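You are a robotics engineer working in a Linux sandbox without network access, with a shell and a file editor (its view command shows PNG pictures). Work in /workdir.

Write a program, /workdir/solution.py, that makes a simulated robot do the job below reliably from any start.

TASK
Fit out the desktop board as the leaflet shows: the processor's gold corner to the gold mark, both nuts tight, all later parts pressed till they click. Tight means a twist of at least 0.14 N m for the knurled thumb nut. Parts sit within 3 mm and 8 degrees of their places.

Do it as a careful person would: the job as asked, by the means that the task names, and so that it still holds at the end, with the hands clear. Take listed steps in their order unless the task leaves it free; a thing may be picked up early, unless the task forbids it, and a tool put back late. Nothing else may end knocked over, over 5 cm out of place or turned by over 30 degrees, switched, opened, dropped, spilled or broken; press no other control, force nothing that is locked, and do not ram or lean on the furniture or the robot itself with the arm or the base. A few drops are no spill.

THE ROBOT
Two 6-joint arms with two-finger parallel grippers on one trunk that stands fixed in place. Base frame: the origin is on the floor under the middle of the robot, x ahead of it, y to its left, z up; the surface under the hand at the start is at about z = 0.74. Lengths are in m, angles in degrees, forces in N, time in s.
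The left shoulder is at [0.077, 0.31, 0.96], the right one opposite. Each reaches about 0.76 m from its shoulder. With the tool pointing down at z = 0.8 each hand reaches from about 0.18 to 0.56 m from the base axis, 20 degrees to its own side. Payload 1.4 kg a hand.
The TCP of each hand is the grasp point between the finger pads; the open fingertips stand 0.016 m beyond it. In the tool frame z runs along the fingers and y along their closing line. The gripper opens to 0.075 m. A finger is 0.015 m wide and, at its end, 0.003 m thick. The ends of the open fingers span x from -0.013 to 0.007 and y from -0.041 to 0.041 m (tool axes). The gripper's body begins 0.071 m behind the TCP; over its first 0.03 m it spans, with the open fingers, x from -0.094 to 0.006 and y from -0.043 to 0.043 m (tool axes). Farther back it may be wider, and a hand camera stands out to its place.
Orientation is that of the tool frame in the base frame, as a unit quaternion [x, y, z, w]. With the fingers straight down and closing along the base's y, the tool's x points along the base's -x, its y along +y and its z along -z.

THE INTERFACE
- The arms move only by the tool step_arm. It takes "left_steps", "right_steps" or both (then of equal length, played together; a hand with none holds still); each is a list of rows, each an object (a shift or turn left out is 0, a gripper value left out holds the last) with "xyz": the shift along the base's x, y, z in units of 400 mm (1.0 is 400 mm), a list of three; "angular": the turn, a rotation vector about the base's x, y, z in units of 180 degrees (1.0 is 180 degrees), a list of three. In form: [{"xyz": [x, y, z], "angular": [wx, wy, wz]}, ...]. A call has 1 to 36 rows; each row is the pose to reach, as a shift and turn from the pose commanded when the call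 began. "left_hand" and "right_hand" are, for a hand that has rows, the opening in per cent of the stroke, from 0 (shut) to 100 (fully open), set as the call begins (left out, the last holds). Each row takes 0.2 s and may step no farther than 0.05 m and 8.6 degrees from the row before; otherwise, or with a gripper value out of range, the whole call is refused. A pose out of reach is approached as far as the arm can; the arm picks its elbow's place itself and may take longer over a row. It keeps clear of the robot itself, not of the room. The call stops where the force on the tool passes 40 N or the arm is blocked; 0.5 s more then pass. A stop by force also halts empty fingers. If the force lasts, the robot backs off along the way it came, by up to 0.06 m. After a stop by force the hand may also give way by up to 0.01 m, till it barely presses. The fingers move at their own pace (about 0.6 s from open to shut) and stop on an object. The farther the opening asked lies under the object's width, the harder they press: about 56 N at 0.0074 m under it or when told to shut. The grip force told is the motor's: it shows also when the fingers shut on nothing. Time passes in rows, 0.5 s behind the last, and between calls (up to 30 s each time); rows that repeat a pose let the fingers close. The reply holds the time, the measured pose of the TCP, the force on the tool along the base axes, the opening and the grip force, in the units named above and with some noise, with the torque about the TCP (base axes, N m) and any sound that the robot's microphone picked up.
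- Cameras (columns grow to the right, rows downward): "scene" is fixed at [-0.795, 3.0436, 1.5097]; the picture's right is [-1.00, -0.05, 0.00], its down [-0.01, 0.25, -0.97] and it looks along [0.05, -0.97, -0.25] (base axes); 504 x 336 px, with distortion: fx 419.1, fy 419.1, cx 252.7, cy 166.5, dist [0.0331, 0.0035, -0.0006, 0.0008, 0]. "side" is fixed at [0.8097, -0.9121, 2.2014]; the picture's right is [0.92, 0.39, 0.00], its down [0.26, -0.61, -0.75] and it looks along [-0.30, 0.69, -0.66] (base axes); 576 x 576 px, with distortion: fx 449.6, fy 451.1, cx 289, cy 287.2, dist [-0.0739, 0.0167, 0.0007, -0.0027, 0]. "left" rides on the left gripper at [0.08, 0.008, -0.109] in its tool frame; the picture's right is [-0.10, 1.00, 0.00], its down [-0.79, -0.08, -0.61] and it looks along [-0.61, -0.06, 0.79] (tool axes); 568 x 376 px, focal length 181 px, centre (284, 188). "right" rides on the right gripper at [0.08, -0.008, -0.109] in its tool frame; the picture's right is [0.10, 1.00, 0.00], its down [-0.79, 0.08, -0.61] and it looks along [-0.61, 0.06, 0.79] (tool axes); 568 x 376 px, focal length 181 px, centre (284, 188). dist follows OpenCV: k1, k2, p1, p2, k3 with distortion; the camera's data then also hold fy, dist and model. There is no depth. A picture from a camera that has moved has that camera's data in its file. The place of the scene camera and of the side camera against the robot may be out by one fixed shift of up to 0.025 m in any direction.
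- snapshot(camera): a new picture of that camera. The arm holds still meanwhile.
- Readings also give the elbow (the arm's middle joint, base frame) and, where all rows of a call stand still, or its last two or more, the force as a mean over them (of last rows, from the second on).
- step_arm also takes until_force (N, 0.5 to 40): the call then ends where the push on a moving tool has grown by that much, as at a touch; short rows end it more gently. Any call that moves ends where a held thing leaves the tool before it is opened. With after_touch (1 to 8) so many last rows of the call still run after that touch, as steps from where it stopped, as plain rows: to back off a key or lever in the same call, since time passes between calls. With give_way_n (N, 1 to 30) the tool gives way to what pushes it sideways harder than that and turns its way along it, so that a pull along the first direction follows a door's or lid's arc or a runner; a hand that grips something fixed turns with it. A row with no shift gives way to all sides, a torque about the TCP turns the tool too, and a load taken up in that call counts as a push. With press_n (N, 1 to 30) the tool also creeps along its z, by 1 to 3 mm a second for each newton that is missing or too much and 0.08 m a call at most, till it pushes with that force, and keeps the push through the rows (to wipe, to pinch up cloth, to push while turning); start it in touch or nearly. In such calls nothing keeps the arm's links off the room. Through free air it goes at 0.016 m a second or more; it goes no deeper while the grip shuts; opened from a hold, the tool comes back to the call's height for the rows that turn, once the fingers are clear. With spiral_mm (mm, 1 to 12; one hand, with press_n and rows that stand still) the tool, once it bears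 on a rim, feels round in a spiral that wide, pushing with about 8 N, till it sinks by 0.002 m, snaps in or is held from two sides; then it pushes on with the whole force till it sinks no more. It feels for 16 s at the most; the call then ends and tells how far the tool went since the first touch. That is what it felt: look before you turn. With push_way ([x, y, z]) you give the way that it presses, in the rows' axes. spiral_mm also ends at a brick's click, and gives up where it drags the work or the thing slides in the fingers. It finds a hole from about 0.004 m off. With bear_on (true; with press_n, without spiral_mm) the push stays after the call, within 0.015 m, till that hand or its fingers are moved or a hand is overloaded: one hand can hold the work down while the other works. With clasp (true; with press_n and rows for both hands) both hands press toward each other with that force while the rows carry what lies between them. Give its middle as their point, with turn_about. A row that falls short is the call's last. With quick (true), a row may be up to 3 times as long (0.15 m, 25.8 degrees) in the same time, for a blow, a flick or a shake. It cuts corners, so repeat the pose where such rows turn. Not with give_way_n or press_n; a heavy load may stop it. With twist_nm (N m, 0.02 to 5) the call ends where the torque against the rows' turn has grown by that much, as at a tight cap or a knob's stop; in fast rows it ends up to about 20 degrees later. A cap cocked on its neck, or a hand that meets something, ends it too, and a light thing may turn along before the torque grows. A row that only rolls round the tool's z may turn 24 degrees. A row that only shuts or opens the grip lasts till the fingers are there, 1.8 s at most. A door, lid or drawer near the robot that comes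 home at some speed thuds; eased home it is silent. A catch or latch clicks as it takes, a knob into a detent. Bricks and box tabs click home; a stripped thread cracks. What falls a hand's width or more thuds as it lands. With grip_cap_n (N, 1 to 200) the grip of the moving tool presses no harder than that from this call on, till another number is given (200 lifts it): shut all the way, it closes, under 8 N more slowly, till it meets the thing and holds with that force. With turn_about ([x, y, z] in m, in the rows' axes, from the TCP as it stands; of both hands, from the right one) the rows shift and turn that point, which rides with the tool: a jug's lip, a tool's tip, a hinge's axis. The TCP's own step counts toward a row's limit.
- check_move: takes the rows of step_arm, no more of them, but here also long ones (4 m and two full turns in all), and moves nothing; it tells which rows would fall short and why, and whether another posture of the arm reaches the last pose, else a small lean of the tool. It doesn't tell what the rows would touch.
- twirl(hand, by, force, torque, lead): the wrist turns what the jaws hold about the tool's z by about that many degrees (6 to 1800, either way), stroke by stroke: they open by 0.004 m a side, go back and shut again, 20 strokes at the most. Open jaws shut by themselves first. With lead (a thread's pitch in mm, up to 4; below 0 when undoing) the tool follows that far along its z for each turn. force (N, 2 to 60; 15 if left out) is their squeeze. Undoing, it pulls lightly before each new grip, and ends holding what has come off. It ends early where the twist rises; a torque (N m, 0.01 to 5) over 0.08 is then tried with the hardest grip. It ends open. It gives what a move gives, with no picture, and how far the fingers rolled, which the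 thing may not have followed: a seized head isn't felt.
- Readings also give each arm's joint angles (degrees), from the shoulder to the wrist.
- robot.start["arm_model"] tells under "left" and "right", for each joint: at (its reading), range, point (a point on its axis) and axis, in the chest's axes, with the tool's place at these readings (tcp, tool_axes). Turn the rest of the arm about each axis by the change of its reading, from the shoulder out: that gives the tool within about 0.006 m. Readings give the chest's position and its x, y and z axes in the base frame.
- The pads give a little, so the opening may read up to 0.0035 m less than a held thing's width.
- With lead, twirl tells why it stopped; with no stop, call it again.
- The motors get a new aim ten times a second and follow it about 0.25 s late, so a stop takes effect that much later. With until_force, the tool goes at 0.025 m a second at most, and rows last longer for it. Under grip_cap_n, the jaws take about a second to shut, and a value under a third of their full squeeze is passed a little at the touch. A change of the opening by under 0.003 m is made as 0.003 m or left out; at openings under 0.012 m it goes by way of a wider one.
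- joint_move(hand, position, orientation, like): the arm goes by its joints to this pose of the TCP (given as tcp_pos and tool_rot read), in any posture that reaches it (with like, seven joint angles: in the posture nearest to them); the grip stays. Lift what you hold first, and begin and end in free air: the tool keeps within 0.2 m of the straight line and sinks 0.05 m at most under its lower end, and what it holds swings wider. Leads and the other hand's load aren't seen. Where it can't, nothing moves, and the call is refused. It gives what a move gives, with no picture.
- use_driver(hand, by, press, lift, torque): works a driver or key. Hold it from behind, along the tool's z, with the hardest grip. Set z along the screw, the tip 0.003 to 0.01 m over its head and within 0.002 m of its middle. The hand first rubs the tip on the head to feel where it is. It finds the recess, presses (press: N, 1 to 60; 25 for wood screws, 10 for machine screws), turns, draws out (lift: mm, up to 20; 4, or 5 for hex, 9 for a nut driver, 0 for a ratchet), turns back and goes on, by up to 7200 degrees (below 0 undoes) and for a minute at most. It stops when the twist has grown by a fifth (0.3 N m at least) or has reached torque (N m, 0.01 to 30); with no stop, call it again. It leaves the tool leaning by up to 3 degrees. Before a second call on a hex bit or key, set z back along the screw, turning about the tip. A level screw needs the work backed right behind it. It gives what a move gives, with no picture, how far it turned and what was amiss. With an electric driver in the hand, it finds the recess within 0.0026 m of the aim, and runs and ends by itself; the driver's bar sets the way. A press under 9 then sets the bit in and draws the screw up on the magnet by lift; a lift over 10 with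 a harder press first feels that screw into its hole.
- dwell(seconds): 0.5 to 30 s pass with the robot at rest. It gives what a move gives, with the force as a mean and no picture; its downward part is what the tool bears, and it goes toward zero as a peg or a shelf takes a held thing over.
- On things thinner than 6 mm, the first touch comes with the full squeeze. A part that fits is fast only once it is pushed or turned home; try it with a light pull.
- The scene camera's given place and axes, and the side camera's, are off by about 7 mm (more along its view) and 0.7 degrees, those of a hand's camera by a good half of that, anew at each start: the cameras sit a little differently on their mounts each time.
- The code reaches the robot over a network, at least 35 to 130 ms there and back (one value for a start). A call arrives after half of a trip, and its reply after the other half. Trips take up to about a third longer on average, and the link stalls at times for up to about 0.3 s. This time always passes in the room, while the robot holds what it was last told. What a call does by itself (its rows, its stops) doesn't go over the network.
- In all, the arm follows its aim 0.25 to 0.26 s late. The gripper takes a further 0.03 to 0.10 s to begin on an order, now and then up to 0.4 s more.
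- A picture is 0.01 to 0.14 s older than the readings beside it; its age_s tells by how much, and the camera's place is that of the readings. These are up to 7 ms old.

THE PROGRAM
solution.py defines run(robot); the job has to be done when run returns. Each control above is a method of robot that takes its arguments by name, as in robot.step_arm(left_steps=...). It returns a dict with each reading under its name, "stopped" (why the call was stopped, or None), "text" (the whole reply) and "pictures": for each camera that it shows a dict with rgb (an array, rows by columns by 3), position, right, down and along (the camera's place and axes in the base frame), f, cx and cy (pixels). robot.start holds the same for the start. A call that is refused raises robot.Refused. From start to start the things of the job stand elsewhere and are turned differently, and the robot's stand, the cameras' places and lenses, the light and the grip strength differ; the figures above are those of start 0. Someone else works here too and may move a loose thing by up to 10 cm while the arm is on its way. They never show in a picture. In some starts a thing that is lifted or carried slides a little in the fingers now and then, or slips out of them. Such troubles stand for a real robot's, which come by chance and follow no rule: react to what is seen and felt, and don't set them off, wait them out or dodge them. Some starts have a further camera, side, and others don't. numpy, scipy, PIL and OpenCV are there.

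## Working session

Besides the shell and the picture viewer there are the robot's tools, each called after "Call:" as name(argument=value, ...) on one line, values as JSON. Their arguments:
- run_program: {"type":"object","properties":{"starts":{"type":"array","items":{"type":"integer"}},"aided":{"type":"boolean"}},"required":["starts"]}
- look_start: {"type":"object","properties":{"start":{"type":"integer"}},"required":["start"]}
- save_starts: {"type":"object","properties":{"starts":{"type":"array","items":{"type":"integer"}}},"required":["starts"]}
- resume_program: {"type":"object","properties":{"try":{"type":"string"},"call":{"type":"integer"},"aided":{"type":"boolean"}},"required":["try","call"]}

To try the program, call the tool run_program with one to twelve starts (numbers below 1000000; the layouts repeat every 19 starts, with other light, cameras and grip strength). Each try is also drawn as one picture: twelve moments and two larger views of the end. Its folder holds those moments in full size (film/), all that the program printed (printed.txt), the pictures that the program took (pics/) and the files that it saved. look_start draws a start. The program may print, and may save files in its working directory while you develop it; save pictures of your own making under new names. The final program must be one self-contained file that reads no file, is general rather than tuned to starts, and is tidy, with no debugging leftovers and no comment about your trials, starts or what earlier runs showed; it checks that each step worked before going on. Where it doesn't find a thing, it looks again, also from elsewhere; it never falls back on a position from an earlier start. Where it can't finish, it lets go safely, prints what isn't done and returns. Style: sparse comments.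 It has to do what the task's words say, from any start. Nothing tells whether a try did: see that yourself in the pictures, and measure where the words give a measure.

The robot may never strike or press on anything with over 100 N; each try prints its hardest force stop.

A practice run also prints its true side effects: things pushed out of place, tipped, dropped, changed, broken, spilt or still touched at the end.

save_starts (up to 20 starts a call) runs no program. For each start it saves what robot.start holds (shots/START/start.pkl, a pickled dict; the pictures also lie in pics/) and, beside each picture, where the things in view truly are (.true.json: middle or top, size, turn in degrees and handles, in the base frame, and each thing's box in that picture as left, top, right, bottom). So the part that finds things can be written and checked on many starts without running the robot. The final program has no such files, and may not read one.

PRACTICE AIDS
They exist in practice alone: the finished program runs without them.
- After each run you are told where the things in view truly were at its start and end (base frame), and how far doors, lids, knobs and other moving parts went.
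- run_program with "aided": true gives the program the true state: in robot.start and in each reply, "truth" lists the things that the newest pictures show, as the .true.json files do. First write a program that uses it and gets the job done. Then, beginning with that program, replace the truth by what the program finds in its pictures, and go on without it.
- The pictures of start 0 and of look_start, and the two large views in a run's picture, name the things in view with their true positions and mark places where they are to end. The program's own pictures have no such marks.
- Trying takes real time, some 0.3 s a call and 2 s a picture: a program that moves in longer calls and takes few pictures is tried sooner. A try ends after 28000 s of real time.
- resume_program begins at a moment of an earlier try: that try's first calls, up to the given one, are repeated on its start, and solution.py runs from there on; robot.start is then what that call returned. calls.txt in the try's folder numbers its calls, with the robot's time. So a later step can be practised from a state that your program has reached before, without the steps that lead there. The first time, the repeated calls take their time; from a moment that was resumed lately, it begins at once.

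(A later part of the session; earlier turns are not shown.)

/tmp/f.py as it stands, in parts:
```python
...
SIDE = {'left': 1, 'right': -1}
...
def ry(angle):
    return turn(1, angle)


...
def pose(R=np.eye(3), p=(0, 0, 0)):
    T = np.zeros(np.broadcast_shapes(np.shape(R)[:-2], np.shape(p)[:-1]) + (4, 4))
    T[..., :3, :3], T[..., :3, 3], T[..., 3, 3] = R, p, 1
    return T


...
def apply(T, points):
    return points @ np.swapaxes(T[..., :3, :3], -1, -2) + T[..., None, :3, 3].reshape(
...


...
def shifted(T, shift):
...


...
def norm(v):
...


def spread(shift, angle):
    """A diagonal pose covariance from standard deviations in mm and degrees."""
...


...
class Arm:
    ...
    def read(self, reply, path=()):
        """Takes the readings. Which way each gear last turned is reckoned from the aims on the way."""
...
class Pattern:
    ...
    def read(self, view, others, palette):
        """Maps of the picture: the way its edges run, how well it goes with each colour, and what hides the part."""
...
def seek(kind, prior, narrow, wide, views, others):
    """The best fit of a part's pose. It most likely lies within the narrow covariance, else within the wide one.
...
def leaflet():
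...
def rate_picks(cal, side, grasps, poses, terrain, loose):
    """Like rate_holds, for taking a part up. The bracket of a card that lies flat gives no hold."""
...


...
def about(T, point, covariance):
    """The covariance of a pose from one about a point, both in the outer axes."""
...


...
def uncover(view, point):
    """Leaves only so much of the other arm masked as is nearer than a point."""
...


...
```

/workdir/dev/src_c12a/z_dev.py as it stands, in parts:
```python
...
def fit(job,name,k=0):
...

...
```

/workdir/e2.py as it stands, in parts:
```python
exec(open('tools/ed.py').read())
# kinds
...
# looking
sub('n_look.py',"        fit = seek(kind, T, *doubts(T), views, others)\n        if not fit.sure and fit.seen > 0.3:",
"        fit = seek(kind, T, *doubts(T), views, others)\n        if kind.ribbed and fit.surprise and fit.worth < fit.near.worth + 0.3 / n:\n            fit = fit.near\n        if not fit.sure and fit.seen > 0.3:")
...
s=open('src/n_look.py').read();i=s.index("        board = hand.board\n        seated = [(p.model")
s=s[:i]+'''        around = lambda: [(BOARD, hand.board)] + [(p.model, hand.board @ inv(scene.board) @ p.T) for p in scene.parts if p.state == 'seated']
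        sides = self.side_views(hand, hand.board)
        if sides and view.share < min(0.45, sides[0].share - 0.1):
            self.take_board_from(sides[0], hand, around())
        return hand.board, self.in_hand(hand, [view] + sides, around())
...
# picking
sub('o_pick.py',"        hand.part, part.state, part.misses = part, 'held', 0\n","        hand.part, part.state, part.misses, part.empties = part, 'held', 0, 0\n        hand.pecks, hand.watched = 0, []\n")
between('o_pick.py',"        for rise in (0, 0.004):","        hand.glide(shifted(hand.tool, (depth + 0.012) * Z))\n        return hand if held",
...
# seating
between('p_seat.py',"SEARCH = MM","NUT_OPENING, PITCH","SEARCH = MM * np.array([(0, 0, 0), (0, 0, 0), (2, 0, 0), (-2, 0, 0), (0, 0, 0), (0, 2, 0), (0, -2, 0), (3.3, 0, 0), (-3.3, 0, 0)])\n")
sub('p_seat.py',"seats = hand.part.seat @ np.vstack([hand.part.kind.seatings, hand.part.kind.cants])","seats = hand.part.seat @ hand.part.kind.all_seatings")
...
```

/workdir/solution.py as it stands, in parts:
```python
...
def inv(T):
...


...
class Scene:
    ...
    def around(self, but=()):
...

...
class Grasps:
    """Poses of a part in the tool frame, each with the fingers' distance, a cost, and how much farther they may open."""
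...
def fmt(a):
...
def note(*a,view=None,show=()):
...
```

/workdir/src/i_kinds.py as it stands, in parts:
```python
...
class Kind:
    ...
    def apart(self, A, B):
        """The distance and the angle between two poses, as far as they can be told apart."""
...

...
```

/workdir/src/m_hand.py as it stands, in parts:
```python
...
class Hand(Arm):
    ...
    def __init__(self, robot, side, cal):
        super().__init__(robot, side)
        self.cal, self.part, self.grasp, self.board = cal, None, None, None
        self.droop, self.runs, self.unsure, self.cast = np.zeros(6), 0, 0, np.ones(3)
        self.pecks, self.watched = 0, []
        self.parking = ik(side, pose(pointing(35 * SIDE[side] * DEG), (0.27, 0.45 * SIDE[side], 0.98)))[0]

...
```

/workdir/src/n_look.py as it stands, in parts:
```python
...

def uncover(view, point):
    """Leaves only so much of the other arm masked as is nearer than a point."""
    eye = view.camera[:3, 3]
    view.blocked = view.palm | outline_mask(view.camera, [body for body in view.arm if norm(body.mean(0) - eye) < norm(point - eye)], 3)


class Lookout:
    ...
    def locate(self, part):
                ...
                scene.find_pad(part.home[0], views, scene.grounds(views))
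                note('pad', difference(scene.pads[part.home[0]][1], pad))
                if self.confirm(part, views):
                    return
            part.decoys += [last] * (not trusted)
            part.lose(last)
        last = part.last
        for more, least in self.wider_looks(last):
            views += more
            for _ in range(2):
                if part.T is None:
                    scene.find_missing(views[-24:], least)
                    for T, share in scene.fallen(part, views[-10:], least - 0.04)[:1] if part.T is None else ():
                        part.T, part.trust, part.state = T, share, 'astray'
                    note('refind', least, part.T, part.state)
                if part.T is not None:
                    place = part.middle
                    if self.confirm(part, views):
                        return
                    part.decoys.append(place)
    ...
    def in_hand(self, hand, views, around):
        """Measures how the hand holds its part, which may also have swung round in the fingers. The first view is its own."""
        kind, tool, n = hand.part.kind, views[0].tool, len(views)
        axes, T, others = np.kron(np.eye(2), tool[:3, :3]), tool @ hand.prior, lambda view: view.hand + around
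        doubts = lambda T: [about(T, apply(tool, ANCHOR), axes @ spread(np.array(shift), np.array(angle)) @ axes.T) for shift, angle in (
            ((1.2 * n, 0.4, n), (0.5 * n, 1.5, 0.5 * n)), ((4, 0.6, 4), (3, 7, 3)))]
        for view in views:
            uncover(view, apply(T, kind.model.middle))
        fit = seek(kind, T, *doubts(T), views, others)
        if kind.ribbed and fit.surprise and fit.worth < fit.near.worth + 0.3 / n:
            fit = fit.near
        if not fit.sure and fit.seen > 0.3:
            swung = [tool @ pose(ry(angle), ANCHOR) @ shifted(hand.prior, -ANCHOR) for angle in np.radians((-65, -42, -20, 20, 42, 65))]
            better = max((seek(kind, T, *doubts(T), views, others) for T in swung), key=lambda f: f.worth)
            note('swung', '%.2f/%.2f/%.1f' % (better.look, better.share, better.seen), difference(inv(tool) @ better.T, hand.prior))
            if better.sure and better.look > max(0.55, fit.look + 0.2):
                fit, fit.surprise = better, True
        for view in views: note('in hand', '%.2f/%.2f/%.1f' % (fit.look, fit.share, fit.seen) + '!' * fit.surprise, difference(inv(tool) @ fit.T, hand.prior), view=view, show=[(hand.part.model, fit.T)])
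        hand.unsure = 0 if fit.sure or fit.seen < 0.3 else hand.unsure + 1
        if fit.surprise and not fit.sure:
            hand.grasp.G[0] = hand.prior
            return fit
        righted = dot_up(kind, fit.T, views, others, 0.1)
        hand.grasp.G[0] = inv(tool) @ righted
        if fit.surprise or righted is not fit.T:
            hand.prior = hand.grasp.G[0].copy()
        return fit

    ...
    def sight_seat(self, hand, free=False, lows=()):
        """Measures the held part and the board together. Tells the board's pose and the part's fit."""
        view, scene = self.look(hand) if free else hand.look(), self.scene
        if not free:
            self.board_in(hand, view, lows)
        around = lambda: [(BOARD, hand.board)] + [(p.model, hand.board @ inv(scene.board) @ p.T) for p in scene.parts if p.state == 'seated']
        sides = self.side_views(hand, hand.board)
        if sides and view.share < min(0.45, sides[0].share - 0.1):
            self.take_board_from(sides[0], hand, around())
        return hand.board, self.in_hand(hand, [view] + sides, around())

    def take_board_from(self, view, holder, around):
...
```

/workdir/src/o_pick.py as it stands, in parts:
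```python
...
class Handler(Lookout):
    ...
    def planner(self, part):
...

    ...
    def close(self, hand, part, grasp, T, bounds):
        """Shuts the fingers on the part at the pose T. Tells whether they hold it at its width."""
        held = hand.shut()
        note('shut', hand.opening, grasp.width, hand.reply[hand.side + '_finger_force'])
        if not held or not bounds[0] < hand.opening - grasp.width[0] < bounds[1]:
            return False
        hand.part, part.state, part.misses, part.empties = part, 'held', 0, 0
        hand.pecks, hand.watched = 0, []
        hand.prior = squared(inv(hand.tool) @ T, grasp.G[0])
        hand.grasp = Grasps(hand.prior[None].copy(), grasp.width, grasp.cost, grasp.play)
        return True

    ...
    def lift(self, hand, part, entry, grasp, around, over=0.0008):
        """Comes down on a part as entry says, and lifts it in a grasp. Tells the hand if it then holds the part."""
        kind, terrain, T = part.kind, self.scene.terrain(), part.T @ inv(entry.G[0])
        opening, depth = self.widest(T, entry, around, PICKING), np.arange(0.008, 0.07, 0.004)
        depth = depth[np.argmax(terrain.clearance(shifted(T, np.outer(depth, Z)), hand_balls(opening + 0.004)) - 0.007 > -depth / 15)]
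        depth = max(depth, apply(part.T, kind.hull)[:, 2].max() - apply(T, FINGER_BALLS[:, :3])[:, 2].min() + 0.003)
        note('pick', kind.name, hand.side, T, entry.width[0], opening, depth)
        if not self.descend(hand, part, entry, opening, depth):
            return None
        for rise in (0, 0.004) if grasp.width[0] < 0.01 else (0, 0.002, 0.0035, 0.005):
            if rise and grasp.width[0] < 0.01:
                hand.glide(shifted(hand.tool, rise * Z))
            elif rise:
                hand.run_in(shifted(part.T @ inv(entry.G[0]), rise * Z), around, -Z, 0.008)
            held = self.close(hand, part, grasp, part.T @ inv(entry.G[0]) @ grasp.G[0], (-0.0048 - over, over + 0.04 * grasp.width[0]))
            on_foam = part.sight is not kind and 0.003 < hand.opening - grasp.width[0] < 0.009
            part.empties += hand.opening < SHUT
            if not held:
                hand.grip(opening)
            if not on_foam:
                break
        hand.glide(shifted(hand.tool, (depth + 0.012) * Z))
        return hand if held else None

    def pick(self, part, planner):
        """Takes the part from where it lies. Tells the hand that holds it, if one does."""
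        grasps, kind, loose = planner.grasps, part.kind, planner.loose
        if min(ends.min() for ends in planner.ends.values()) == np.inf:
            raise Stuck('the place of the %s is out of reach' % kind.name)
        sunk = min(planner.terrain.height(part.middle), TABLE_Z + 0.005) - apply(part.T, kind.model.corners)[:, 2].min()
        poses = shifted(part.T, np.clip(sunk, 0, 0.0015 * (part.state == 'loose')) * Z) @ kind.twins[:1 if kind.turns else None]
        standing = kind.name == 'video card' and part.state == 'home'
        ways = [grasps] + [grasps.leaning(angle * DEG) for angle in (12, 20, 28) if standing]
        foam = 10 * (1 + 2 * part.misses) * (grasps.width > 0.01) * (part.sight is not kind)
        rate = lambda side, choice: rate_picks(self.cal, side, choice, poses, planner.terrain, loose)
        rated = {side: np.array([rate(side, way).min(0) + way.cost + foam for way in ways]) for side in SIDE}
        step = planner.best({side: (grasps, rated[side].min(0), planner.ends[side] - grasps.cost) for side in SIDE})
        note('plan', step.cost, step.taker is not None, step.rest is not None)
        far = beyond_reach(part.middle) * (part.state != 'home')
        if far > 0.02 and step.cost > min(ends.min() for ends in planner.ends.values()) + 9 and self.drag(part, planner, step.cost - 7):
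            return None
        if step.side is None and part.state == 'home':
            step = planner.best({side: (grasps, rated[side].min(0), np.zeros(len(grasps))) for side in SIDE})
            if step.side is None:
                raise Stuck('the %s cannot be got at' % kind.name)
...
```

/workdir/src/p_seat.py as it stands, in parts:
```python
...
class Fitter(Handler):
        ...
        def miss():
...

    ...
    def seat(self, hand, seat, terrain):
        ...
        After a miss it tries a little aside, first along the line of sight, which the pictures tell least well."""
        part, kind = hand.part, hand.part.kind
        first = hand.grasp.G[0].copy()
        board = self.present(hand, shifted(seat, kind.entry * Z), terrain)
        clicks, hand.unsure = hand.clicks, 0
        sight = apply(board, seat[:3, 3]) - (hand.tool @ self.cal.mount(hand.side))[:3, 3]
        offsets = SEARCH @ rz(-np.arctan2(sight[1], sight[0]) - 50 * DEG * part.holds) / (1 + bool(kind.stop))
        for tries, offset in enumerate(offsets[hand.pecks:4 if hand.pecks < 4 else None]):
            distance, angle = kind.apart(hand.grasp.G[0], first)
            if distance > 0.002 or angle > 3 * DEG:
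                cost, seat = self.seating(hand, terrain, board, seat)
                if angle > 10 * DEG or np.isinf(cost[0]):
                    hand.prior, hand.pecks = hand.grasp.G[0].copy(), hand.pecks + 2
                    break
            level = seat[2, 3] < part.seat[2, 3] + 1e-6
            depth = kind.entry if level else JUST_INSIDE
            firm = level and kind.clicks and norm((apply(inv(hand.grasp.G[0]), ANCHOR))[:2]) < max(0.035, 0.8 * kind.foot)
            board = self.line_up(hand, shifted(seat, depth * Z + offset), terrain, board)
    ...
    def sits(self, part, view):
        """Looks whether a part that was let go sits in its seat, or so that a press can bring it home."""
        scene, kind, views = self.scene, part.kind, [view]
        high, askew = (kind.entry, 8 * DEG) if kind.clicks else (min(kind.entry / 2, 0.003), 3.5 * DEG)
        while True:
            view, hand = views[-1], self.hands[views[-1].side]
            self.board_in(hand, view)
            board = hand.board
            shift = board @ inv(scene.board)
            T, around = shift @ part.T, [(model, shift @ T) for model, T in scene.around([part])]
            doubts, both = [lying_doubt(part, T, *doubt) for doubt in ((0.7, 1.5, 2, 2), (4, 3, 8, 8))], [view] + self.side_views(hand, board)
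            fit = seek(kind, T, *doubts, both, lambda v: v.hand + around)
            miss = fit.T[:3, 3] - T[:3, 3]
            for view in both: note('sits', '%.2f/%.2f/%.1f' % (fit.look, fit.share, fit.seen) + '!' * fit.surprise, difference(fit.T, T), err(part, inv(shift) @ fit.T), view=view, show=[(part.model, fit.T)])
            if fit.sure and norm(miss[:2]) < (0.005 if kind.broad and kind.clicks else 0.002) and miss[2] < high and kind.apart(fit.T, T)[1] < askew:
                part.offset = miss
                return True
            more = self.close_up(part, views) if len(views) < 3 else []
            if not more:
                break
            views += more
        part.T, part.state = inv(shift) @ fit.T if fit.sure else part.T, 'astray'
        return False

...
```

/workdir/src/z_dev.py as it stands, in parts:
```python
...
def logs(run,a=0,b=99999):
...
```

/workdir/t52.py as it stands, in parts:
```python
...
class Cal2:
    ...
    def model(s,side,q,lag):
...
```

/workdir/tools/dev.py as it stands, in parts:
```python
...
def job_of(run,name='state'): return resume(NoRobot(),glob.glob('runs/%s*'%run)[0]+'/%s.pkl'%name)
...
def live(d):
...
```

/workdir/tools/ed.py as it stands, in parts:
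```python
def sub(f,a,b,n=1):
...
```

View /workdir/v/a.png

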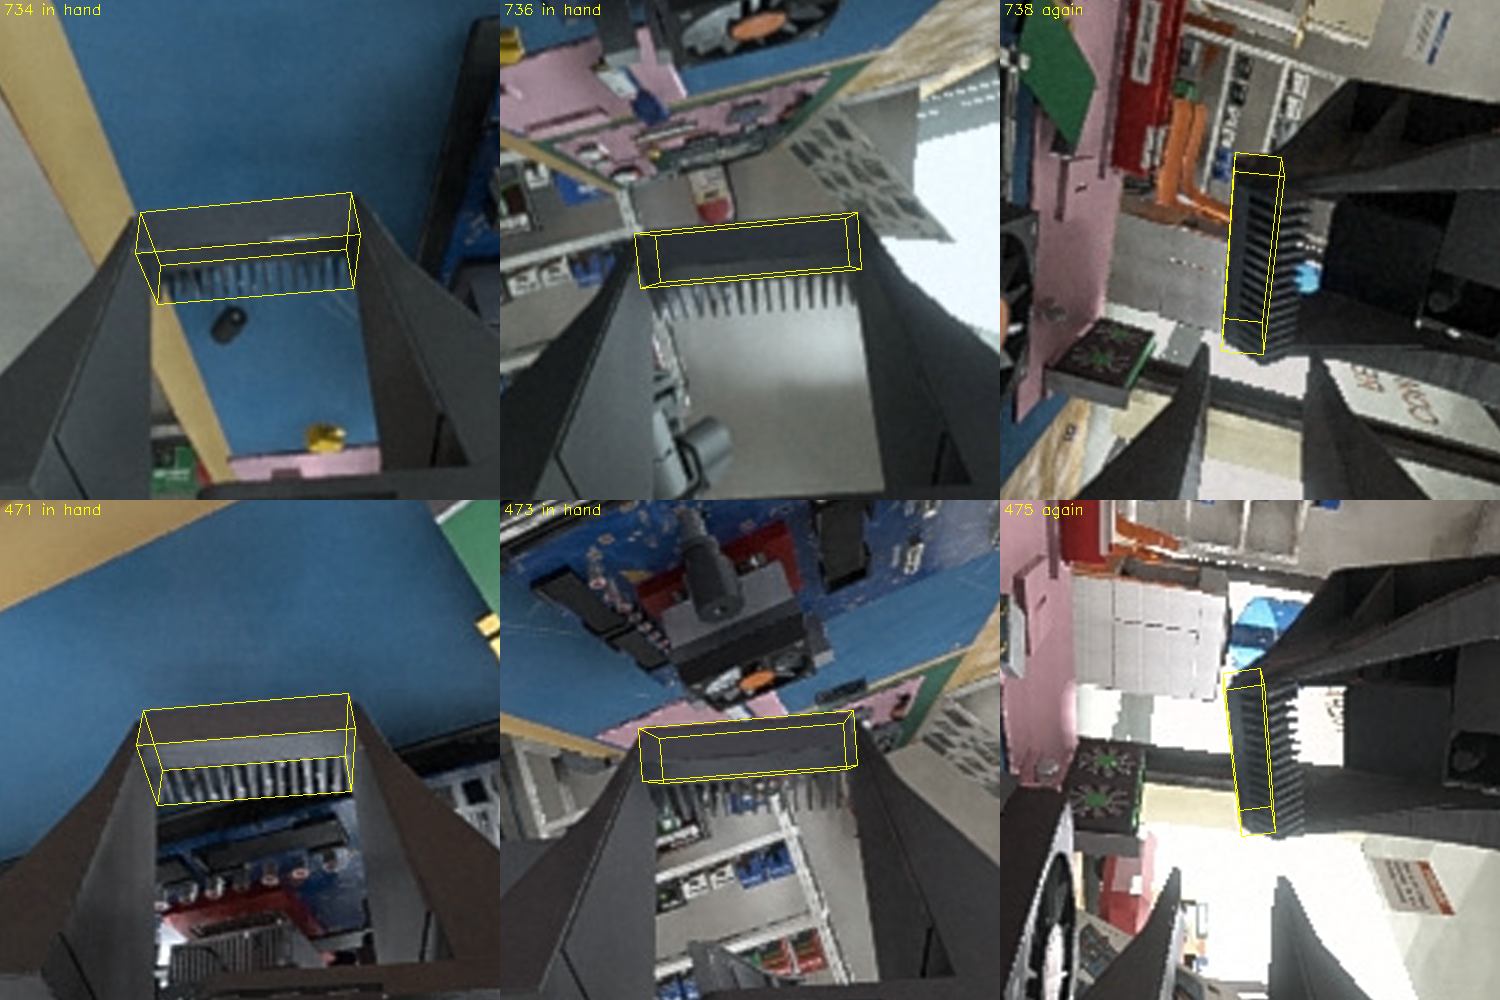

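```bash
cd /workdir; cp -r src dev/src_run053; cat > t194.py <<'E'
exec(open('tools/ed.py').read())
sub('n_look.py',"        if not fit.sure and fit.seen > 0.3:\n            swung","        if not fit.sure and fit.seen > 0.3 and not kind.ribbed:\n            swung")
sub('o_pick.py',"else (0, 0.002, 0.0035, 0.005):","else (0, 0.0025, 0.005, 0.007, 0.009, 0.011):")
sub('o_pick.py',"""        standing = kind.name == 'video card' and part.state == 'home'
""","""        standing = kind.name == 'video card' and part.state == 'home'
        if part.sight is not kind:
            for _ in range(3):
                if all(np.isinf(rate_picks(self.cal, side, grasps, poses, planner.terrain, loose)).all() for side in SIDE):
                    poses = shifted(poses, 0.0015 * Z)
""")
sub('p_seat.py',"scene, kind, views = self.scene, part.kind, [view]","scene, kind, views, looks = self.scene, part.kind, [view], []")
sub('p_seat.py',"""            if fit.sure and norm(miss[:2]) < (0.005 if kind.broad and kind.clicks else 0.002) and miss[2] < high and kind.apart(fit.T, T)[1] < askew:
                part.offset = miss
                return True
""","""            near = norm(miss[:2]) < (0.005 if kind.broad and kind.clicks else 0.002) and miss[2] < high and kind.apart(fit.T, T)[1] < askew
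            if fit.sure and near:
                part.offset = miss
                return True
            looks.append((fit.look, near))
""")
sub('p_seat.py',"""            views += more
        part.T, part.state = inv""","""            views += more
        if kind.clicks and max(looks)[0] > 0.35 and max(looks)[1]:
            return True
        part.T, part.state = inv""")
E
python3 t194.py; grep -n "sight" src/i_kinds.py src/j_scene.py | head; grep -n "Kind('" src/i_kinds.py | cut -c1-190; awk '$1>=429 && $1<=1330' runs/053_start207/notes.txt | grep "peck\|no click\|pressed\|pick \|sits\|=====\|click" | cut -c1-150 | head -70
```

```text
src/i_kinds.py:103:    def sight(self):
src/j_scene.py:35:            sight = rays(view.camera, np.stack(np.indices((HEIGHT, WIDTH), np.float32)[::-1], -1))
src/j_scene.py:36:            ground = view.camera[:3, 3] + sight * ((TABLE_Z - view.camera[2, 3]) / np.minimum(sight[..., 2:], -1e-6))
src/j_scene.py:183:                if sharpness(view, part.middle) > 0.4 and in_sight(view, apply(part.T, part.kind.hull), hidden(view)).all():
68:        [Kind('processor', processor(), [(*SOCKET, 3)], 1, 2.7, 'up |', [box(40, 40, (0, 7), SILVER)])],
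69:        [Kind('socket frame', socket_frame(), [(*SOCKET, 0)], 2, 5.7, 'up |', [box(74, 58, (0, 8), RED)])],
70:        [Kind('cooler', cooler(), [(*SOCKET, 10)], 2, 17.5, 'up | front')],
71:        [Kind('thumb nut', nut(), [(*at, 17) for at in STUDS], 0, 14.5, 'up | front down')],
72:        [Kind('fan', fan(), [(*SOCKET, 40)], 4, 3.5, 'up | down')],
73:        [Kind('square heat sink', square_sink(), [(62, 38, 1.5)], 4, 2.5, 'up | front down', [box(36, 36, (0, 15), GOLD)]),
74:         Kind('long heat sink', long_sink(), [(-109, 18, 1), (-109, -48, 1)], 2, 2.5, 'front | up down', [box(14, 56, (0, 24), GREY)],
76:        [Kind('clock cell', cell(), [(18, 50, 1)], 2, 7.5, 'up | front', shown=cell_top()),
77:         Kind('stick drive', drive(), [(14, -20, 2)], 1, 7, 'up |', leans=LEANS)],
78:        [Kind('drive heat sink', drive_sink(), [(14, -20, 5.5)], 2, 3.5, 'up | front', leans=LEANS)],
79:        [Kind('memory stick', memory(), [(-42, 86, 1.5), (-42, 106, 1.5)], 1, 4.5, 'up | left right')],
80:        [Kind('security module', security(), [(104, 66, 1.2)], 2, 5, 'front | up left down', None, DIAGONALS),
81:         Kind('buzzer', buzzer(), [(104, 102, 1)], 0, 3.3, 'front | up down'),
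82:         Kind('start button', start_button(), [(62, 98, 1.2)], 2, 5, 'front | up left down', None, DIAGONALS),
83:         Kind('wireless module', wireless(), [(58, -14, 1.2)], 2, 5, 'front | up left', None, DIAGONALS)],
84:        [Kind('network card', network_card(), [(54, -70, 1.2)], 1, 5, 'front | back up', tab=3)],
85:        [Kind('video card', video_card(), [(108, -50, 1.2)], 1, 5, 'up | front back', tab=2)]]
429 1158s ===== long heat sink 0
432 1169s pick long heat sink right at[ 677 -529  762] z[ 0.7  -0.14 -0.7 ] y[ 0.03  0.99 -0.16] 56.0mm 67.2mm 16.4mm
441 1203s pick long heat sink right at[ 658 -529  760] z[ 0.64 -0.08 -0.77] y[ 0.02  1.   -0.09] 56.0mm 67.2mm 16.6mm
458 1274s pick long heat sink right at[ 353 -252  762] z[ 0.39 -0.51 -0.77] y[-0.8  -0.6  -0.01] 56.0mm 72.0mm 21.8mm
499 1396s peck 2.1mm [-0.1  0.5  3.5 -0.3 -0.3  0.2] 11.5mm E(-0 1 3 t0/177)
511 1410s no click None [ 0.1 -1.2  2.  -3.1 -0.4  0.4] 10.0mm E(-0 -0 1 t3/178)
530 1449s peck 2.5mm [ 1.7 -1.5  3.7  0.4 -0.6  0.1] 12.5mm E(0 1 1 t1/180)
539 1461s no click None [ 1.6 -1.5  3.9  0.3 -0.6  0.1] 12.3mm E(0 1 1 t1/180)
559 1493s peck 5.2mm [ 1.8 -3.1  6.6  3.6  0.3 -0.4] 14.0mm E(-0 -0 4 t4/180)
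585 1531s peck 4.0mm [ 0.3 -1.4  4.4 -3.8 -0.   0.2] 12.5mm E(0 -2 2 t4/179)
608 1575s peck 2.2mm [-0.9 -1.8  3.2 -1.   0.9 -0.4] 13.6mm E(0 -0 1 t1/179)
620 1589s no click None [ 0.1  0.4  1.8 -1.4  0.8  0.4] 11.0mm E(-0 2 1 t2/177)
629 1603s peck 3.0mm [ 2.1  0.4  4.6  1.5  0.  -0. ] 13.1mm E(-0 1 2 t2/179)
643 1626s peck 2.7mm [-1.5  0.3  3.7  0.6  0.9 -0.4] 13.3mm E(-1 1 1 t1/180)
652 1637s no click None [-1.5  0.1  3.2  0.5  1.5 -0.2] 13.2mm E(-0 0 1 t2/179)
673 1672s peck 2.6mm [ 1.6 -4.1  3.4 -0.1  0.1 -0.5] 13.3mm E(0 0 0 t0/180)
682 1684s no click None [ 1.5 -4.7  3.3 -0.7  0.2 -0.6] 13.0mm E(-1 -0 0 t1/180)
690 1696s peck 1.9mm [ 0.1  3.4  3.2  0.5  0.5 -0.2] 11.8mm E(-0 1 1 t1/180)
702 1710s no click None [0.3 2.8 1.9 3.2 0.4 0.5] 10.3mm E(0 0 1 t3/176)
706 1715s sits 0.76/0.75/1.0 [0.4 1.7 1.  3.  0.8 0.4] E(0 -1 0 t3/177)
706 1715s sits 0.76/0.75/1.0 [0.4 1.7 1.  3.  0.8 0.4] E(0 -1 0 t3/177)
725 1749s pressed right at[ 453 -107  796] z[ 0. -0. -1.] y[-0.44  0.9  -0.  ] False
726 1749s sits 0.70/0.38/0.9! [-0.2  1.   2.5 -1.1  0.7 -3.3] E(-0 -0 2 t1/177)
729 1757s sits 0.98/0.81/1.0! [-5.3  6.4  2.6 11.8 13.2 -0.8] E(-3 2 1 t18/177)
733 1774s sits 0.86/0.61/1.0! [ 3.5  2.5  0.8  2.7 -5.4 -0.2] E(2 0 -0 t6/177)
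755 1813s pressed right at[ 448 -110  797] z[ 0.31  0.15 -0.94] y[-0.44  0.9  -0.  ] False
756 1813s sits 0.60/0.31/0.9! [ 0.2  3.3 -0.7  2.5  5.  -0.9] E(1 1 -2 t6/177)
759 1821s sits 0.99/0.80/1.0! [-4.7  6.   2.  11.3 10.7 -0.3] E(-3 2 1 t16/177)
763 1838s sits 0.91/0.46/1.0! [ 1.6  2.2  0.6  2.3 -0.6  0.4] E(1 0 -0 t2/177)
766 1854s pick long heat sink right at[ 453 -104  784] z[ 0.17 -0.08 -0.98] y[-0.99 -0.   -0.17] 14.0mm 30.0mm 22.7mm
798 1908s peck 0.9mm [-0.4  2.7  0.5  1.1  0.3 -0.1] 6.3mm E(-1 2 -1 t1/178)
804 1916s no click None [-0.3  1.4 -0.2 -0.1  0.6 -0. ] 5.1mm E(-1 1 -1 t1/177)
808 1922s sits 1.01/0.92/1.0! [-0.3  1.3  2.1  3.4  1.3 -0. ] E(-0 -0 1 t4/177)
808 1922s sits 1.01/0.92/1.0! [-0.3  1.3  2.1  3.4  1.3 -0. ] E(-0 -0 1 t4/177)
830 1960s pressed left at[ 448 -100  797] z[ 0.29 -0.3  -0.91] y[0.72 0.69 0.  ] False
831 1960s sits 0.63/0.40/1.0 [0.6 1.  1.4 3.2 1.  0.2] E(1 -0 0 t3/177)
850 1994s pressed right at[ 443 -111  796] z[ 0.58  0.29 -0.77] y[-0.44  0.9   0.  ] False
851 1994s sits 0.38/0.55/0.5 [-0.1  0.1  0.4 -0.2  0.6 -0.9] E(-0 -1 -1 t1/177)
854 2002s sits 0.97/0.75/1.0! [ 4.4  1.9  2.6  4.8 -9.6 -0.2] E(2 0 1 t11/177)
856 2008s sits 0.89/0.50/1.0! [-7.5  2.8  1.5  6.7 17.5 -1.2] E(-4 1 -0 t19/177)
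858 2013s pick long heat sink right at[456 -92 784] z[-0.26  0.12 -0.96] y[-0.96  0.05  0.26] 14.0mm 30.0mm 28.0mm
879 2052s peck -0.4mm [ 0.1  1.7  0.8  3.1 -0.4  0.3] 4.5mm E(-0 1 1 t3/180)
885 2060s no click None [-0.2  1.3  1.3  2.6  0.1  0. ] 4.4mm E(-1 1 1 t3/180)
889 2065s sits 1.03/0.86/1.0 [-0.1  0.1  0.5  0.4  0.4  0.1] 
889 2065s sits 1.03/0.86/1.0 [-0.1  0.1  0.5  0.4  0.4  0.1] 
909 2101s pressed right at[ 443 -105  796] z[ 0.57 -0.04 -0.82] y[ 0.06  1.   -0.  ] False
910 2101s sits 0.18/0.34/0.4 [-0.2 -0.8  0.2 -0.3  0.8  0.8] 
913 2108s sits 0.89/0.85/1.0! [ 3.3 -2.3  3.6 -4.5 -8.4 -0.9] 
915 2114s sits 0.80/0.78/1.0! [-6.3  0.9  3.1 -2.  16.9 -1.6] 
915 2114s ===== long heat sink 1
961 2233s pick long heat sink right at[ 695 -248  762] z[ 0.6  -0.11 -0.79] y[-0.06  0.98 -0.19] 56.0mm 64.0mm 17.4mm
966 2263s pick long heat sink right at[ 697 -248  761] z[ 0.58 -0.04 -0.82] y[-0.08  0.99 -0.1 ] 56.0mm 67.2mm 16.6mm
1021 2422s peck 1.4mm [-1.8 -1.6  1.6 -0.6  1.3 -0. ] 4.4mm 
1027 2431s no click None [ 0.5 -0.5  1.1  0.7  1.  -0.3] 5.3mm 
1039 2453s peck 0.9mm [-0.  -0.7  1.1 -0.4  1.8  0.1] 5.9mm 
1045 2462s no click None [-1.4 -0.8  2.6  0.4  2.1  0.1] 7.8mm 
1056 2478s peck 0.5mm [-0.1 -2.9  0.1 -3.1  1.8  0.2] 6.0mm 
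1061 2489s ===== long heat sink 0
1065 2501s pick long heat sink right at[ 452 -103  784] z[ 0.01 -0.1  -0.99] y[-1.    0.   -0.01] 14.0mm 30.0mm 22.0mm
1087 2544s peck 0.7mm [ 0.1 -2.2  1.5 -2.4 -0.3 -0.5] 8.4mm E(-0 -1 1 t2/179)
1093 2552s no click None [-0.  -3.6  3.1 -4.1  0.3 -0.4] 7.8mm E(-0 -2 3 t4/180)
1110 2580s peck 3.3mm [ 1.5  1.   4.9 -0.6  0.   0.4] 9.8mm E(0 -1 2 t1/179)
1120 2596s peck 2.5mm [ 0.3  2.3  3.8  1.  -0.7 -0.1] 9.6mm E(-0 0 2 t1/178)
1126 2604s no click None [ 0.1  1.7  3.3  2.4 -0.5 -0. ] 8.7mm E(-0 -0 2 t2/177)
1138 2622s peck -0.3mm [ 0.2 -3.6  3.1 -3.2 -0.  -0.1] 8.3mm E(-0 -3 3 t3/179)
1144 2630s no click None [-0.1 -2.4  0.7 -3.3  0.7 -0.3] 7.5mm E(-0 -1 1 t3/180)
1148 2635s sits 0.84/0.73/1.0 [ 0.3 -0.3  0.  -0.8  0.1  0.3] 
1148 2635s sits 0.84/0.73/1.0 [ 0.3 -0.3  0.  -0.8  0.1  0.3] 
1168 2670s pressed right at[ 447 -113  797] z[ 0.32  0.48 -0.82] y[-0.83  0.55 -0.  ] False
1169 2670s sits 0.54/0.42/0.9 [ 0.6  0.4  0.9  1.  -1.7  1. ] E(-0 1 2 t2/180)
```

```bash
cd /workdir; for r in runs/05[123]_*; do awk -v r=${r##*start} '/=====/{if(s!="")print r,p,s; s="";p=$4" "$5" "$7; on=($4=="long")} on&&/ peck /{s=s" "$NF} on&&/ no click /{s=s"N"} on&&/ pressed /{s=s" p"$NF} on&&/ pick /{s=s" P"} END{if(s!="")print r,p,s}' $r/notes.txt 2>/dev/null; done | sed 's/t[0-9]*\///g; s/)//g' | cut -c1-150; grep -n "def err" -A14 src/z_dev.py; awk '$1>=1270 && $1<=1327' runs/053_start207/notes.txt | grep "peck\|pick \|examine\|press\|push" | cut -c1-170;  awk '$1>=499 && $1<=512' runs/053_start207/notes.txt | cut -c1-170; grep -n "def press" -B2 -A28 src/m_hand.py
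```

```text
154 long heat 0  P 1
154 long heat 1  P 5N 10N 10N 11N 10N pTrue
158 long heat 0  P P 6 5
158 long heat 1  P 1
161 long heat 0  P 0
161 long heat 1  P P 2
169 long heat 0  P 3
169 long heat 1  P P 2
170 long heat 0  P 2
170 long heat 1  P P 1
171 long heat 0  P 2
171 long heat 1  P P 1
172 long heat 0  P 1N pTrue
172 long heat 1  P 2
173 long heat 0  P 5
173 long heat 1  P 5N 5 6N 5 3 5 5 4N 4 3
175 long heat 0  P 1
175 long heat 1  P P P 3 6 7 P 8 7 6 7 7 7 7 7 7 7 6 7 7
177 long heat 0  P 1
177 long heat 1  P 2N 2N 1N P P
178 long heat 0  P 1
178 long heat 1  P 0
181 long heat 0  P 1 1N 1N pFalse P P P P P P P P P
181 long heat 1  P 1
182 long heat 0  P 1
182 long heat 1  P 1
184 long heat 0  P P 5N 1
184 long heat 1  P P P 7 6 6 4 5
187 long heat 0  P 1N 0N 1N pTrue
187 long heat 1  P 7N pTrue
188 long heat 0  P P P 3
188 long heat 1  P 3
189 long heat 0  P P P P 6 6 6
189 long heat 1  P P 1N 0
193 long heat 0  P P P P 0
195 long heat 0  P 1
195 long heat 1  P 2
198 long heat 0  P 7 7 7 7 7 6 7 7 6 5N 4N pTrue
198 long heat 1  P P P P 4N 2
199 long heat 0  P P 2
199 long heat 1  P P 0
200 long heat 0  P 1
200 long heat 1  P 1
201 long heat 0  P 3
201 long heat 1  P 3N 1N pFalse P 1N 5N pTrue
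202 long heat 0  P 2
202 long heat 1  P 0
203 long heat 0  P 1
203 long heat 1  P 1
204 long heat 0  P 1
204 long heat 1  P 2
206 long heat 0  P 3
206 long heat 1  P 1
207 long heat 0  P P P 177N 180N 180 179 179N 179 180N 180N 180N pFalse pFalse P 178N pFalse pFalse P 180N pFalse
207 long heat 1  P P 4.4mmN 5.9mmN 6.0mm
207 long heat 0  P 179N 179 178N 179N pFalse pFalse P 178N pFalse P P P
207 long heat 0  P 4
208 long heat 0  P 3
208 long heat 1  P
48:def err(part,T):
49-    th=TRUTH
50-    if not th: return ''
51-    m=apply(T,part.model.middle);th=[t for t in th if NAMES.get(part.kind.name,part.kind.name) in t['name']]
52-    if not th: return 'E?'
53-    t=min(th,key=lambda t:norm(m-t['centre']))
54-    return 'E(%.0f %.0f %.0f t%.0f/%.0f)'%(*(m-t['centre'])*1e3,np.arccos(np.clip(T[2,2],-1,1))/DEG,t['tilt'])
55-def note(*a,view=None,show=()):
56-    if a[0]=='run': return RUNS.append(a[1:]+(NOW[0],))
57-    open('notes.txt','a').write('%d %.0fs '%tuple(NOW)+' '.join(fmt(x) for x in a)+'\n')
58-    if view is not None: SHOTS.append((NOW[0],a[0],dict(plain(view),hand=None,arm=None,palm=None,backdrop=None,strange=None,blocked=None,pixels=cv2.imencode('.jpg',view.pixels,[1,94,cv2.IMWRITE_JPEG_SAMPLING_FACTOR,cv2.IMWRITE_JPEG_SAMPLING_FACTOR_444])[1]),[([k.name for k in JOB[0].kinds if k.model is m],T) for m,T in show]))
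59-JOB=[]
60-def save(job,name='state',logs=True):
61-    lib=job.library;job.library={};sc=job.scene
62-    if sc:
1272 2883s examine long heat sink ((0.80 0.50 1) (0.27 0.22 0.17) (0.15 0.33 0.15)) at[ 454 -111  751] z[-0.13  0.07  0.99] y[ 0.03  1.   -0.07] E(50 -5 15 t9/90)
1272 2883s pick long heat sink right at[ 451 -104  778] z[ 0.11 -0.48 -0.87] y[-0.99  0.02 -0.14] 14.0mm 30.0mm 19.0mm
1283 2907s examine long heat sink ((0.57 0.74 0.78) (0.54 0.39 0.64) (0.47 0.79 0.61) (0.38 0.59 0.59)) at[ 415 -106  747] z[-1.    0.02  0.01] y[0.02 1.   0.03] E(0 -1 0
1283 2907s pick long heat sink left at[404 -85 759] z[-0.02 -0.32 -0.95] y[ 1.   -0.02 -0.01] 24.0mm 40.0mm 15.9mm
1320 3018s peck -0.7mm [-0.2 -1.2  1.4  0.5  0.2 -0.8] 4.9mm E(-0 -2 0 t0/4)
1321 3022s push 15 0
1322 3023s push 22 0
1323 3025s push 29 1
499 1396s board 0.78 340 [-0.3 -0.6 -0.7 -0.1  0.1  0.1] 1
499 1396s in hand 0.60/0.59/0.9 [ 1.8  0.   1.3  0.6  1.2 -0.6]
499 1396s in hand 0.60/0.59/0.9 [ 1.8  0.   1.3  0.6  1.2 -0.6]
499 1396s peck 2.1mm [-0.1  0.5  3.5 -0.3 -0.3  0.2] 11.5mm E(-0 1 3 t0/177)
500 1400s push 15 0
501 1401s !! stopped in row 5 (left hand): the arm was blocked
503 1403s push 22 0
505 1406s !! stopped in row 4 (left hand): the arm was blocked
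507 1407s push 29 0
510 1410s board 0.74 322 [ 0.7  1.2 -0.9  0.1  0.1  0.1] 3
511 1410s board 0.79 344 [-0.8  0.4 -1.1  0.   0.2  0.1] 1
511 1410s in hand 0.75/0.62/1.0 [ 0.6 -0.1  3.   0.4 -1.2 -0.5]
511 1410s in hand 0.75/0.62/1.0 [ 0.6 -0.1  3.   0.4 -1.2 -0.5]
511 1410s no click None [ 0.1 -1.2  2.  -3.1 -0.4  0.4] 10.0mm E(-0 -0 1 t3/178)
222-        self.drive(aims[1:-1])
223-
224:    def press(self, forces, point, q, clicks):
225-        """Presses harder and harder till there has been a click, each time briefly, as the joints may not lag for long."""
226-        for force in forces:
227-            if self.clicks == clicks:
228-                hard, light = np.clip([self.bearing(f, point, q, SHOULDER) for f in (force, 5)], LOW - 1.5 * DEG, HIGH + 1.5 * DEG)
229-                reply = self.play(self.ramp(self.aim, hard, 2.8) + [hard] * 2 + self.ramp(hard, light, 2.8), rest=1, quick=True)
230-                note('push', force, self.clicks - clicks)
231-                if reply['stopped']:
232-                    self.push(point, (5, q))
233-
234-    def wipe(self, shift, force, point, step=0.005):
235-        """Moves along a straight line while it bears down."""
236-        path = self.line(self.tool, shifted(self.tool, shift), step)
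237-        self.drive(self.ahead(path) + np.array([self.bearing(force, point, q) - self.aim_for(q) for q in path[1:]]))
238-
239-    def relax(self, point):
240-        """Takes the force off but for a light touch."""
241-        self.drive(np.linspace(self.aim, self.bearing(3, point, self.q), 4)[1:])
242-
243-    def sink(self, height, point):
244-        """Lowers a point with the shoulder alone, which leaves the other joints as they are. It aims beyond, lest it stick."""
245-        start, goal = self.q, self.q - SHOULDER * height / jacobian(self.side, self.q, point)[2, 1]
246-        self.drive([self.aim_for(q, SHOULDER * pull) for q, pull in zip(np.linspace(self.q, goal, 5)[1:], (1.1, 1.25, 1.4, 1.55))])
247-        note('sink', '%.2f %.2f %.2f' % ((goal - start)[1] / DEG, (self.q - start)[1] / DEG, friction(self.side, goal)[1][1] / DEG))
248-        return goal
249-
250-    def grip(self, opening, **options):
251-        self.play([self.aim], opening=opening, **options)
252-
```

```bash
cd /workdir; cat > t195.py <<'E'
exec(open('tools/dev.py').read())
import sys,time
K={k.name:k for s in leaflet() for k in s};kind=K['long heat sink']
for run,lo,hi in eval(sys.argv[1]):
    SH,LG,RU=logs(run);by={}
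    for c,name,v,show in SH:
        if lo<c<hi and name=='in hand': by.setdefault(c,[]).append((v,show[0][1]))
    pairs=[(c,b) for c,b in by.items() if len(b)==2];out=[]
    for c,b in pairs[::max(1,len(pairs)//7)][:8]:
        views=[live(v) for v,_ in b];T=b[0][1];m=apply(T,kind.model.middle)
        for v in views: uncover(v,m)
        fits=[seek(kind,U,*[about(U,m,spread(*d)) for d in ((1.5,1.5),(3,4))],views,lambda v:v.hand) for U in (T,T@pose(ry(np.pi),2*kind.model.middle*(1,0,1)))]
        out.append('%d:%.2f/%.2f(%+.2f)'%(c,fits[0].look,fits[1].look,fits[1].worth-fits[0].worth))
    print(run,' '.join(out))
E
(ulimit -v 3000000; timeout 60 python3 -u t195.py "[('053_start207',470,900),('053_start198',480,724),('053_start207',1290,1326),('053_start200',560,640)]" > o0.txt 2>&1 &  timeout 60 python3 -u t195.py "[('053_start201',520,770),('052_start173',540,760),('052_start175',490,760),('052_start187',440,620),('052_start177',500,680)]" > o1.txt 2>&1; wait); cat o0.txt o1.txt
```

```text
053_start207 484:0.63/0.72(+0.10) 520:0.72/0.75(+0.04) 559:0.69/0.67(-0.01) 585:0.59/0.62(+0.03) 629:0.61/0.68(+0.10) 663:0.61/0.70(+0.10) 777:0.81/0.82(+0.06) 804:0.68/0.70(+0.03)
053_start198 496:0.64/0.55(-0.07) 518:0.57/0.55(-0.09) 546:0.60/0.54(-0.12) 574:0.60/0.55(-0.09) 596:0.56/0.60(-0.02) 622:0.57/0.62(-0.04) 679:0.41/0.51(+0.05)
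053_start207 1304:0.31/0.32(-0.07) 1308:0.48/0.49(-0.06) 1312:0.50/0.57(+0.04) 1316:0.50/0.59(+0.03) 1320:0.56/0.60(+0.02)
053_start200 579:0.52/0.60(-0.00) 583:0.48/0.56(+0.01) 587:0.58/0.63(+0.01) 620:0.47/0.55(+0.02) 623:0.61/0.57(-0.02) 627:0.49/0.51(-0.06) 630:0.54/0.58(-0.03) 634:0.59/0.59(-0.07)
053_start201 543:0.60/0.52(-0.08) 593:0.43/0.48(-0.09) 606:0.35/0.44(+0.01) 626:0.35/0.26(-0.10) 640:0.28/0.28(-0.08) 703:0.25/0.31(+0.02) 723:0.46/0.44(+0.01) 744:0.42/0.32(-0.19)
052_start173 564:0.42/0.30(-0.12) 584:0.24/0.24(-0.04) 615:0.38/0.33(-0.11) 643:0.45/0.29(-0.19) 667:0.36/0.31(-0.11) 688:0.37/0.39(-0.04) 717:0.41/0.41(-0.05) 741:0.37/0.30(-0.11)
052_start175 658:0.49/0.45(-0.11) 669:0.42/0.38(-0.10) 681:0.44/0.53(-0.08) 694:0.41/0.40(-0.08) 704:0.45/0.43(-0.10) 718:0.45/0.46(-0.14) 727:0.51/0.54(-0.11) 737:0.45/0.47(-0.05)
052_start187 459:0.42/0.36(-0.13) 471:0.40/0.39(-0.08) 493:0.35/0.33(-0.08) 505:0.41/0.45(-0.03) 521:0.38/0.31(-0.13) 533:0.45/0.38(-0.13) 583:0.45/0.41(-0.08) 592:0.45/0.46(-0.05)
052_start177 513:0.46/0.46(-0.01) 528:0.39/0.37(-0.08) 547:0.42/0.29(-0.14) 560:0.34/0.28(-0.11) 577:0.37/0.43(-0.07) 591:0.30/0.40(+0.03) 615:0.47/0.32(-0.07) 637:0.41/0.39(-0.08)
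```

```bash
cd /workdir; grep -n "watched" src/*.py; cat > t196.py <<'E'
exec(open('tools/ed.py').read())
sub('o_pick.py',"hand.pecks, hand.watched = 0, []","hand.pecks, hand.watched, hand.upturned = 0, [], []")
sub('n_look.py',"""        return hand.board, self.in_hand(hand, [view] + sides, around())
""","""        fit = self.in_hand(hand, [view] + sides, around())
        if sides and hand.part.kind.name == 'long heat sink' and hand.part.presses:
            hand.upturned.append(self.upturned(hand, [view] + sides))
        return hand.board, fit

    def upturned(self, hand, views):
        \"\"\"How much better the held part fits the pictures with its fins the other way.\"\"\"
        kind, middle = hand.part.kind, apply(hand.load, hand.part.model.middle)
        fits = [seek(kind, T, about(T, middle, spread(1.5, 1.5)), about(T, middle, spread(3, 4)), views, lambda v: v.hand)
                for T in (hand.load, upside_down(hand.load, kind))]
        return fits[1].worth - fits[0].worth
""")
sub('n_look.py',"""def uncover(view, point):""","""def upside_down(T, kind):
    return T @ pose(ry(np.pi), 2 * kind.model.middle * (1, 0, 1))


def uncover(view, point):""")
sub('p_seat.py',"""            distance, angle = kind.apart(hand.grasp.G[0], first)
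""","""            if part.presses > 1 and len(hand.upturned) > 3 and np.mean(hand.upturned) > 0.035:
                hand.grasp.G[0] = hand.prior = upside_down(hand.grasp.G[0], kind)
                hand.pecks, hand.upturned, part.presses = 0, [], 0
                break
            distance, angle = kind.apart(hand.grasp.G[0], first)
""")
E
python3 t196.py; sed -i 's/self\.pecks, self\.watched = 0, \[\]/self.pecks, self.watched, self.upturned = 0, [], []/' src/m_hand.py; grep -n "watched" src/m_hand.py; cat tools/base.py | head -20
cat > t197.py <<'E'
exec(open('tools/dev.py').read())
for run,st in (('053_start208','after_clock_cell'),('053_start201','after_stick_drive')):
    job=job_of(run,st)
    part=[p for p in job.scene.parts if p.kind.name=='clock cell'][0]
    job.lift=lambda hand,part,entry,*a:print('lift',hand.side,fmt(part.T@inv(entry.G[0])),entry.width)
    job.pick(part,job.planner(part))
SH,LG,RU=logs('053_start207');b=[(v,s[0][1]) for c,n,v,s in SH if c==629 and n=='in hand']
hand=job.hands['left'];hand.part=[p for p in job.scene.parts if p.kind.name=='long heat sink'][0]
hand.grasp=Grasps((inv(hand.tool)@b[0][1])[None],np.array([.014]),np.zeros(1),np.zeros(1))
views=[live(v) for v,_ in b];[uncover(v,b[0][1][:3,3]) for v in views];print(job.upturned(hand,views))
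E
(ulimit -v 3000000; timeout 100 python3 -u t197.py); python3 final.py; python3 chk.py; wc -l solution.py; grep -n "note(\|truth\|open(\|pickle\|traceback" solution.py | head
```

```text
src/m_hand.py:31:        self.pecks, self.watched = 0, []
src/o_pick.py:95:        hand.pecks, hand.watched = 0, []
src/p_seat.py:52:                self.watch(hand, shifted(hand.tool, -0.018 * Z), terrain, hand.watched + places)
src/p_seat.py:60:        hand.watched.append(hand.other.tool)
src/z_dev.py:86:    for h in job.hands.values(): h.__dict__.setdefault('adrift',False);h.__dict__.setdefault('unsure',0);h.__dict__.setdefault('pecks',0);h.__dict__.setdefault('watched',[]);h.__dict__.setdefault('board',None)
31:        self.pecks, self.watched, self.upturned = 0, [], []
import sys,os,glob,pickle,time
os.chdir('/workdir');sys.path.insert(0,'/workdir')
for _f in sorted(glob.glob('src/[a-y]_*.py')): exec(compile(open(_f).read(),_f,'exec'))
from show import snaps,img,sheet
np.set_printoptions(precision=2,suppress=True,linewidth=170)
def gam(im,g=.6): return (255*np.clip(im/255,0,1)**g).astype(np.uint8)
def load8():
    ids,C=pickle.load(open('poses8.pkl','rb'));S=snaps('004_start8');return [img(S[i]) for i in ids],C
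def outline(im,things,C,frame,k=5,g=.6,col=(255,255,0)):
    u0,v0,u1,v1=frame
    o=cv2.resize(gam(im[v0:v1,u0:u1],g),None,fx=k,fy=k,interpolation=cv2.INTER_CUBIC)
    if things:
        c,f,n,ow=render(things,C,frame,k);c=c[f]
        e=np.zeros(f.shape,bool);e[1:]|=abs(c[1:]-c[:-1]).max(2)>3;e[:,1:]|=abs(c[:,1:]-c[:,:-1]).max(2)>3
        o[e]=(o[e]*.45+np.array(col)*.55).astype(np.uint8)
    return o[::-1,::-1]
sys.modules['sol']=sys.modules['__main__']
def mmdeg(d): return np.r_[d[:3]*1e3,d[3:]/DEG]
def data(s):
    cal,V=pickle.load(open('data/s%d.pkl'%s,'rb'))
plan 101 True False
lift left at[591 127 766] z[ 0.42 -0.01 -0.91] y[ 0.02  1.   -0.  ] [0.02]
plan 40 True False
lift left at[639 183 766] z[ 0.5   0.01 -0.87] y[-0.02  1.    0.  ] [0.02]
0.0998454045822963
3502 lines
clashes []
<solution.Job object at 0x7f6eeef4c050>
3502 solution.py
```

```bash
cd /workdir; cat final.py; head -30 solution.py; grep -n "^\s*pass$\|import \|time\.\|NOW\|JOB\|fmt(\|err(" solution.py; python3 - <<'E'
import re,difflib,glob
src=''.join(open(f).read() for f in sorted(glob.glob('/workdir/src/[a-y]_*.py'))).splitlines()
fin=open('/workdir/solution.py').read().splitlines()
for l in difflib.unified_diff(src,fin,lineterm='',n=0):
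    if l[0] in '+-' and 'note(' not in l: print(l[:160])
E
cp solution.py dev/final_054.py
```

```text
"""Builds the clean solution from src."""
import ast,glob,re,sys
src=''.join(open(f).read() for f in sorted(glob.glob('/workdir/src/[a-y]_*.py')))
src=src.replace("self.aim, self.peak = part[-1], self.force","self.aim = part[-1]")
tree=ast.parse(src);kill=set()
isnote=lambda n:isinstance(n,ast.Expr) and isinstance(n.value,ast.Call) and getattr(n.value.func,'id','')=='note'
for n in ast.walk(tree):
    if isnote(n) or isinstance(n,ast.For) and all(map(isnote,n.body)): kill|=set(range(n.lineno-1,n.end_lineno))
out='\n'.join(l for k,l in enumerate(src.split('\n')) if k not in kill)
out=re.sub(r'\n+(# -{20,} .*)\n+',r'\n\n\n\1\n\n',out).rstrip()+'\n'
ast.parse(out);assert not re.search(r'\bnote\(|traceback|\.peak\b|\berr\(',out)
open(sys.argv[1] if len(sys.argv)>1 else '/workdir/solution.py','w').write(out);print(out.count('\n'),'lines')
"""Fits out the desktop board with two arms, guided by the two hand cameras."""
import copy
import itertools
import re

import cv2
import numpy as np
from scipy.linalg import block_diag
from scipy.optimize import linprog
from scipy.spatial.transform import Rotation

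MM = 1e-3
DEG = np.pi / 180
SIDE = {'left': 1, 'right': -1}
OTHER = {'left': 'right', 'right': 'left'}
X, Y, Z = np.eye(3)


# ---------------------------------------------------------------- geometry

def turn(axis, angle):
    """Rotation matrices about a coordinate axis, for one angle or an array of them."""
    c, s = np.cos(angle), np.sin(angle)
    R = np.zeros(np.shape(angle) + (3, 3))
    i, j = (axis + 1) % 3, (axis + 2) % 3
    R[..., axis, axis], R[..., i, i], R[..., j, j], R[..., j, i], R[..., i, j] = 1, c, c, s, -s
    return R


def rx(angle):
2:import copy
3:import itertools
4:import re
6:import cv2
7:import numpy as np
8:from scipy.linalg import block_diag
9:from scipy.optimize import linprog
10:from scipy.spatial.transform import Rotation
--- 
+++ 
-            self.aim, self.peak = part[-1], self.force
+            self.aim = part[-1]
-
```

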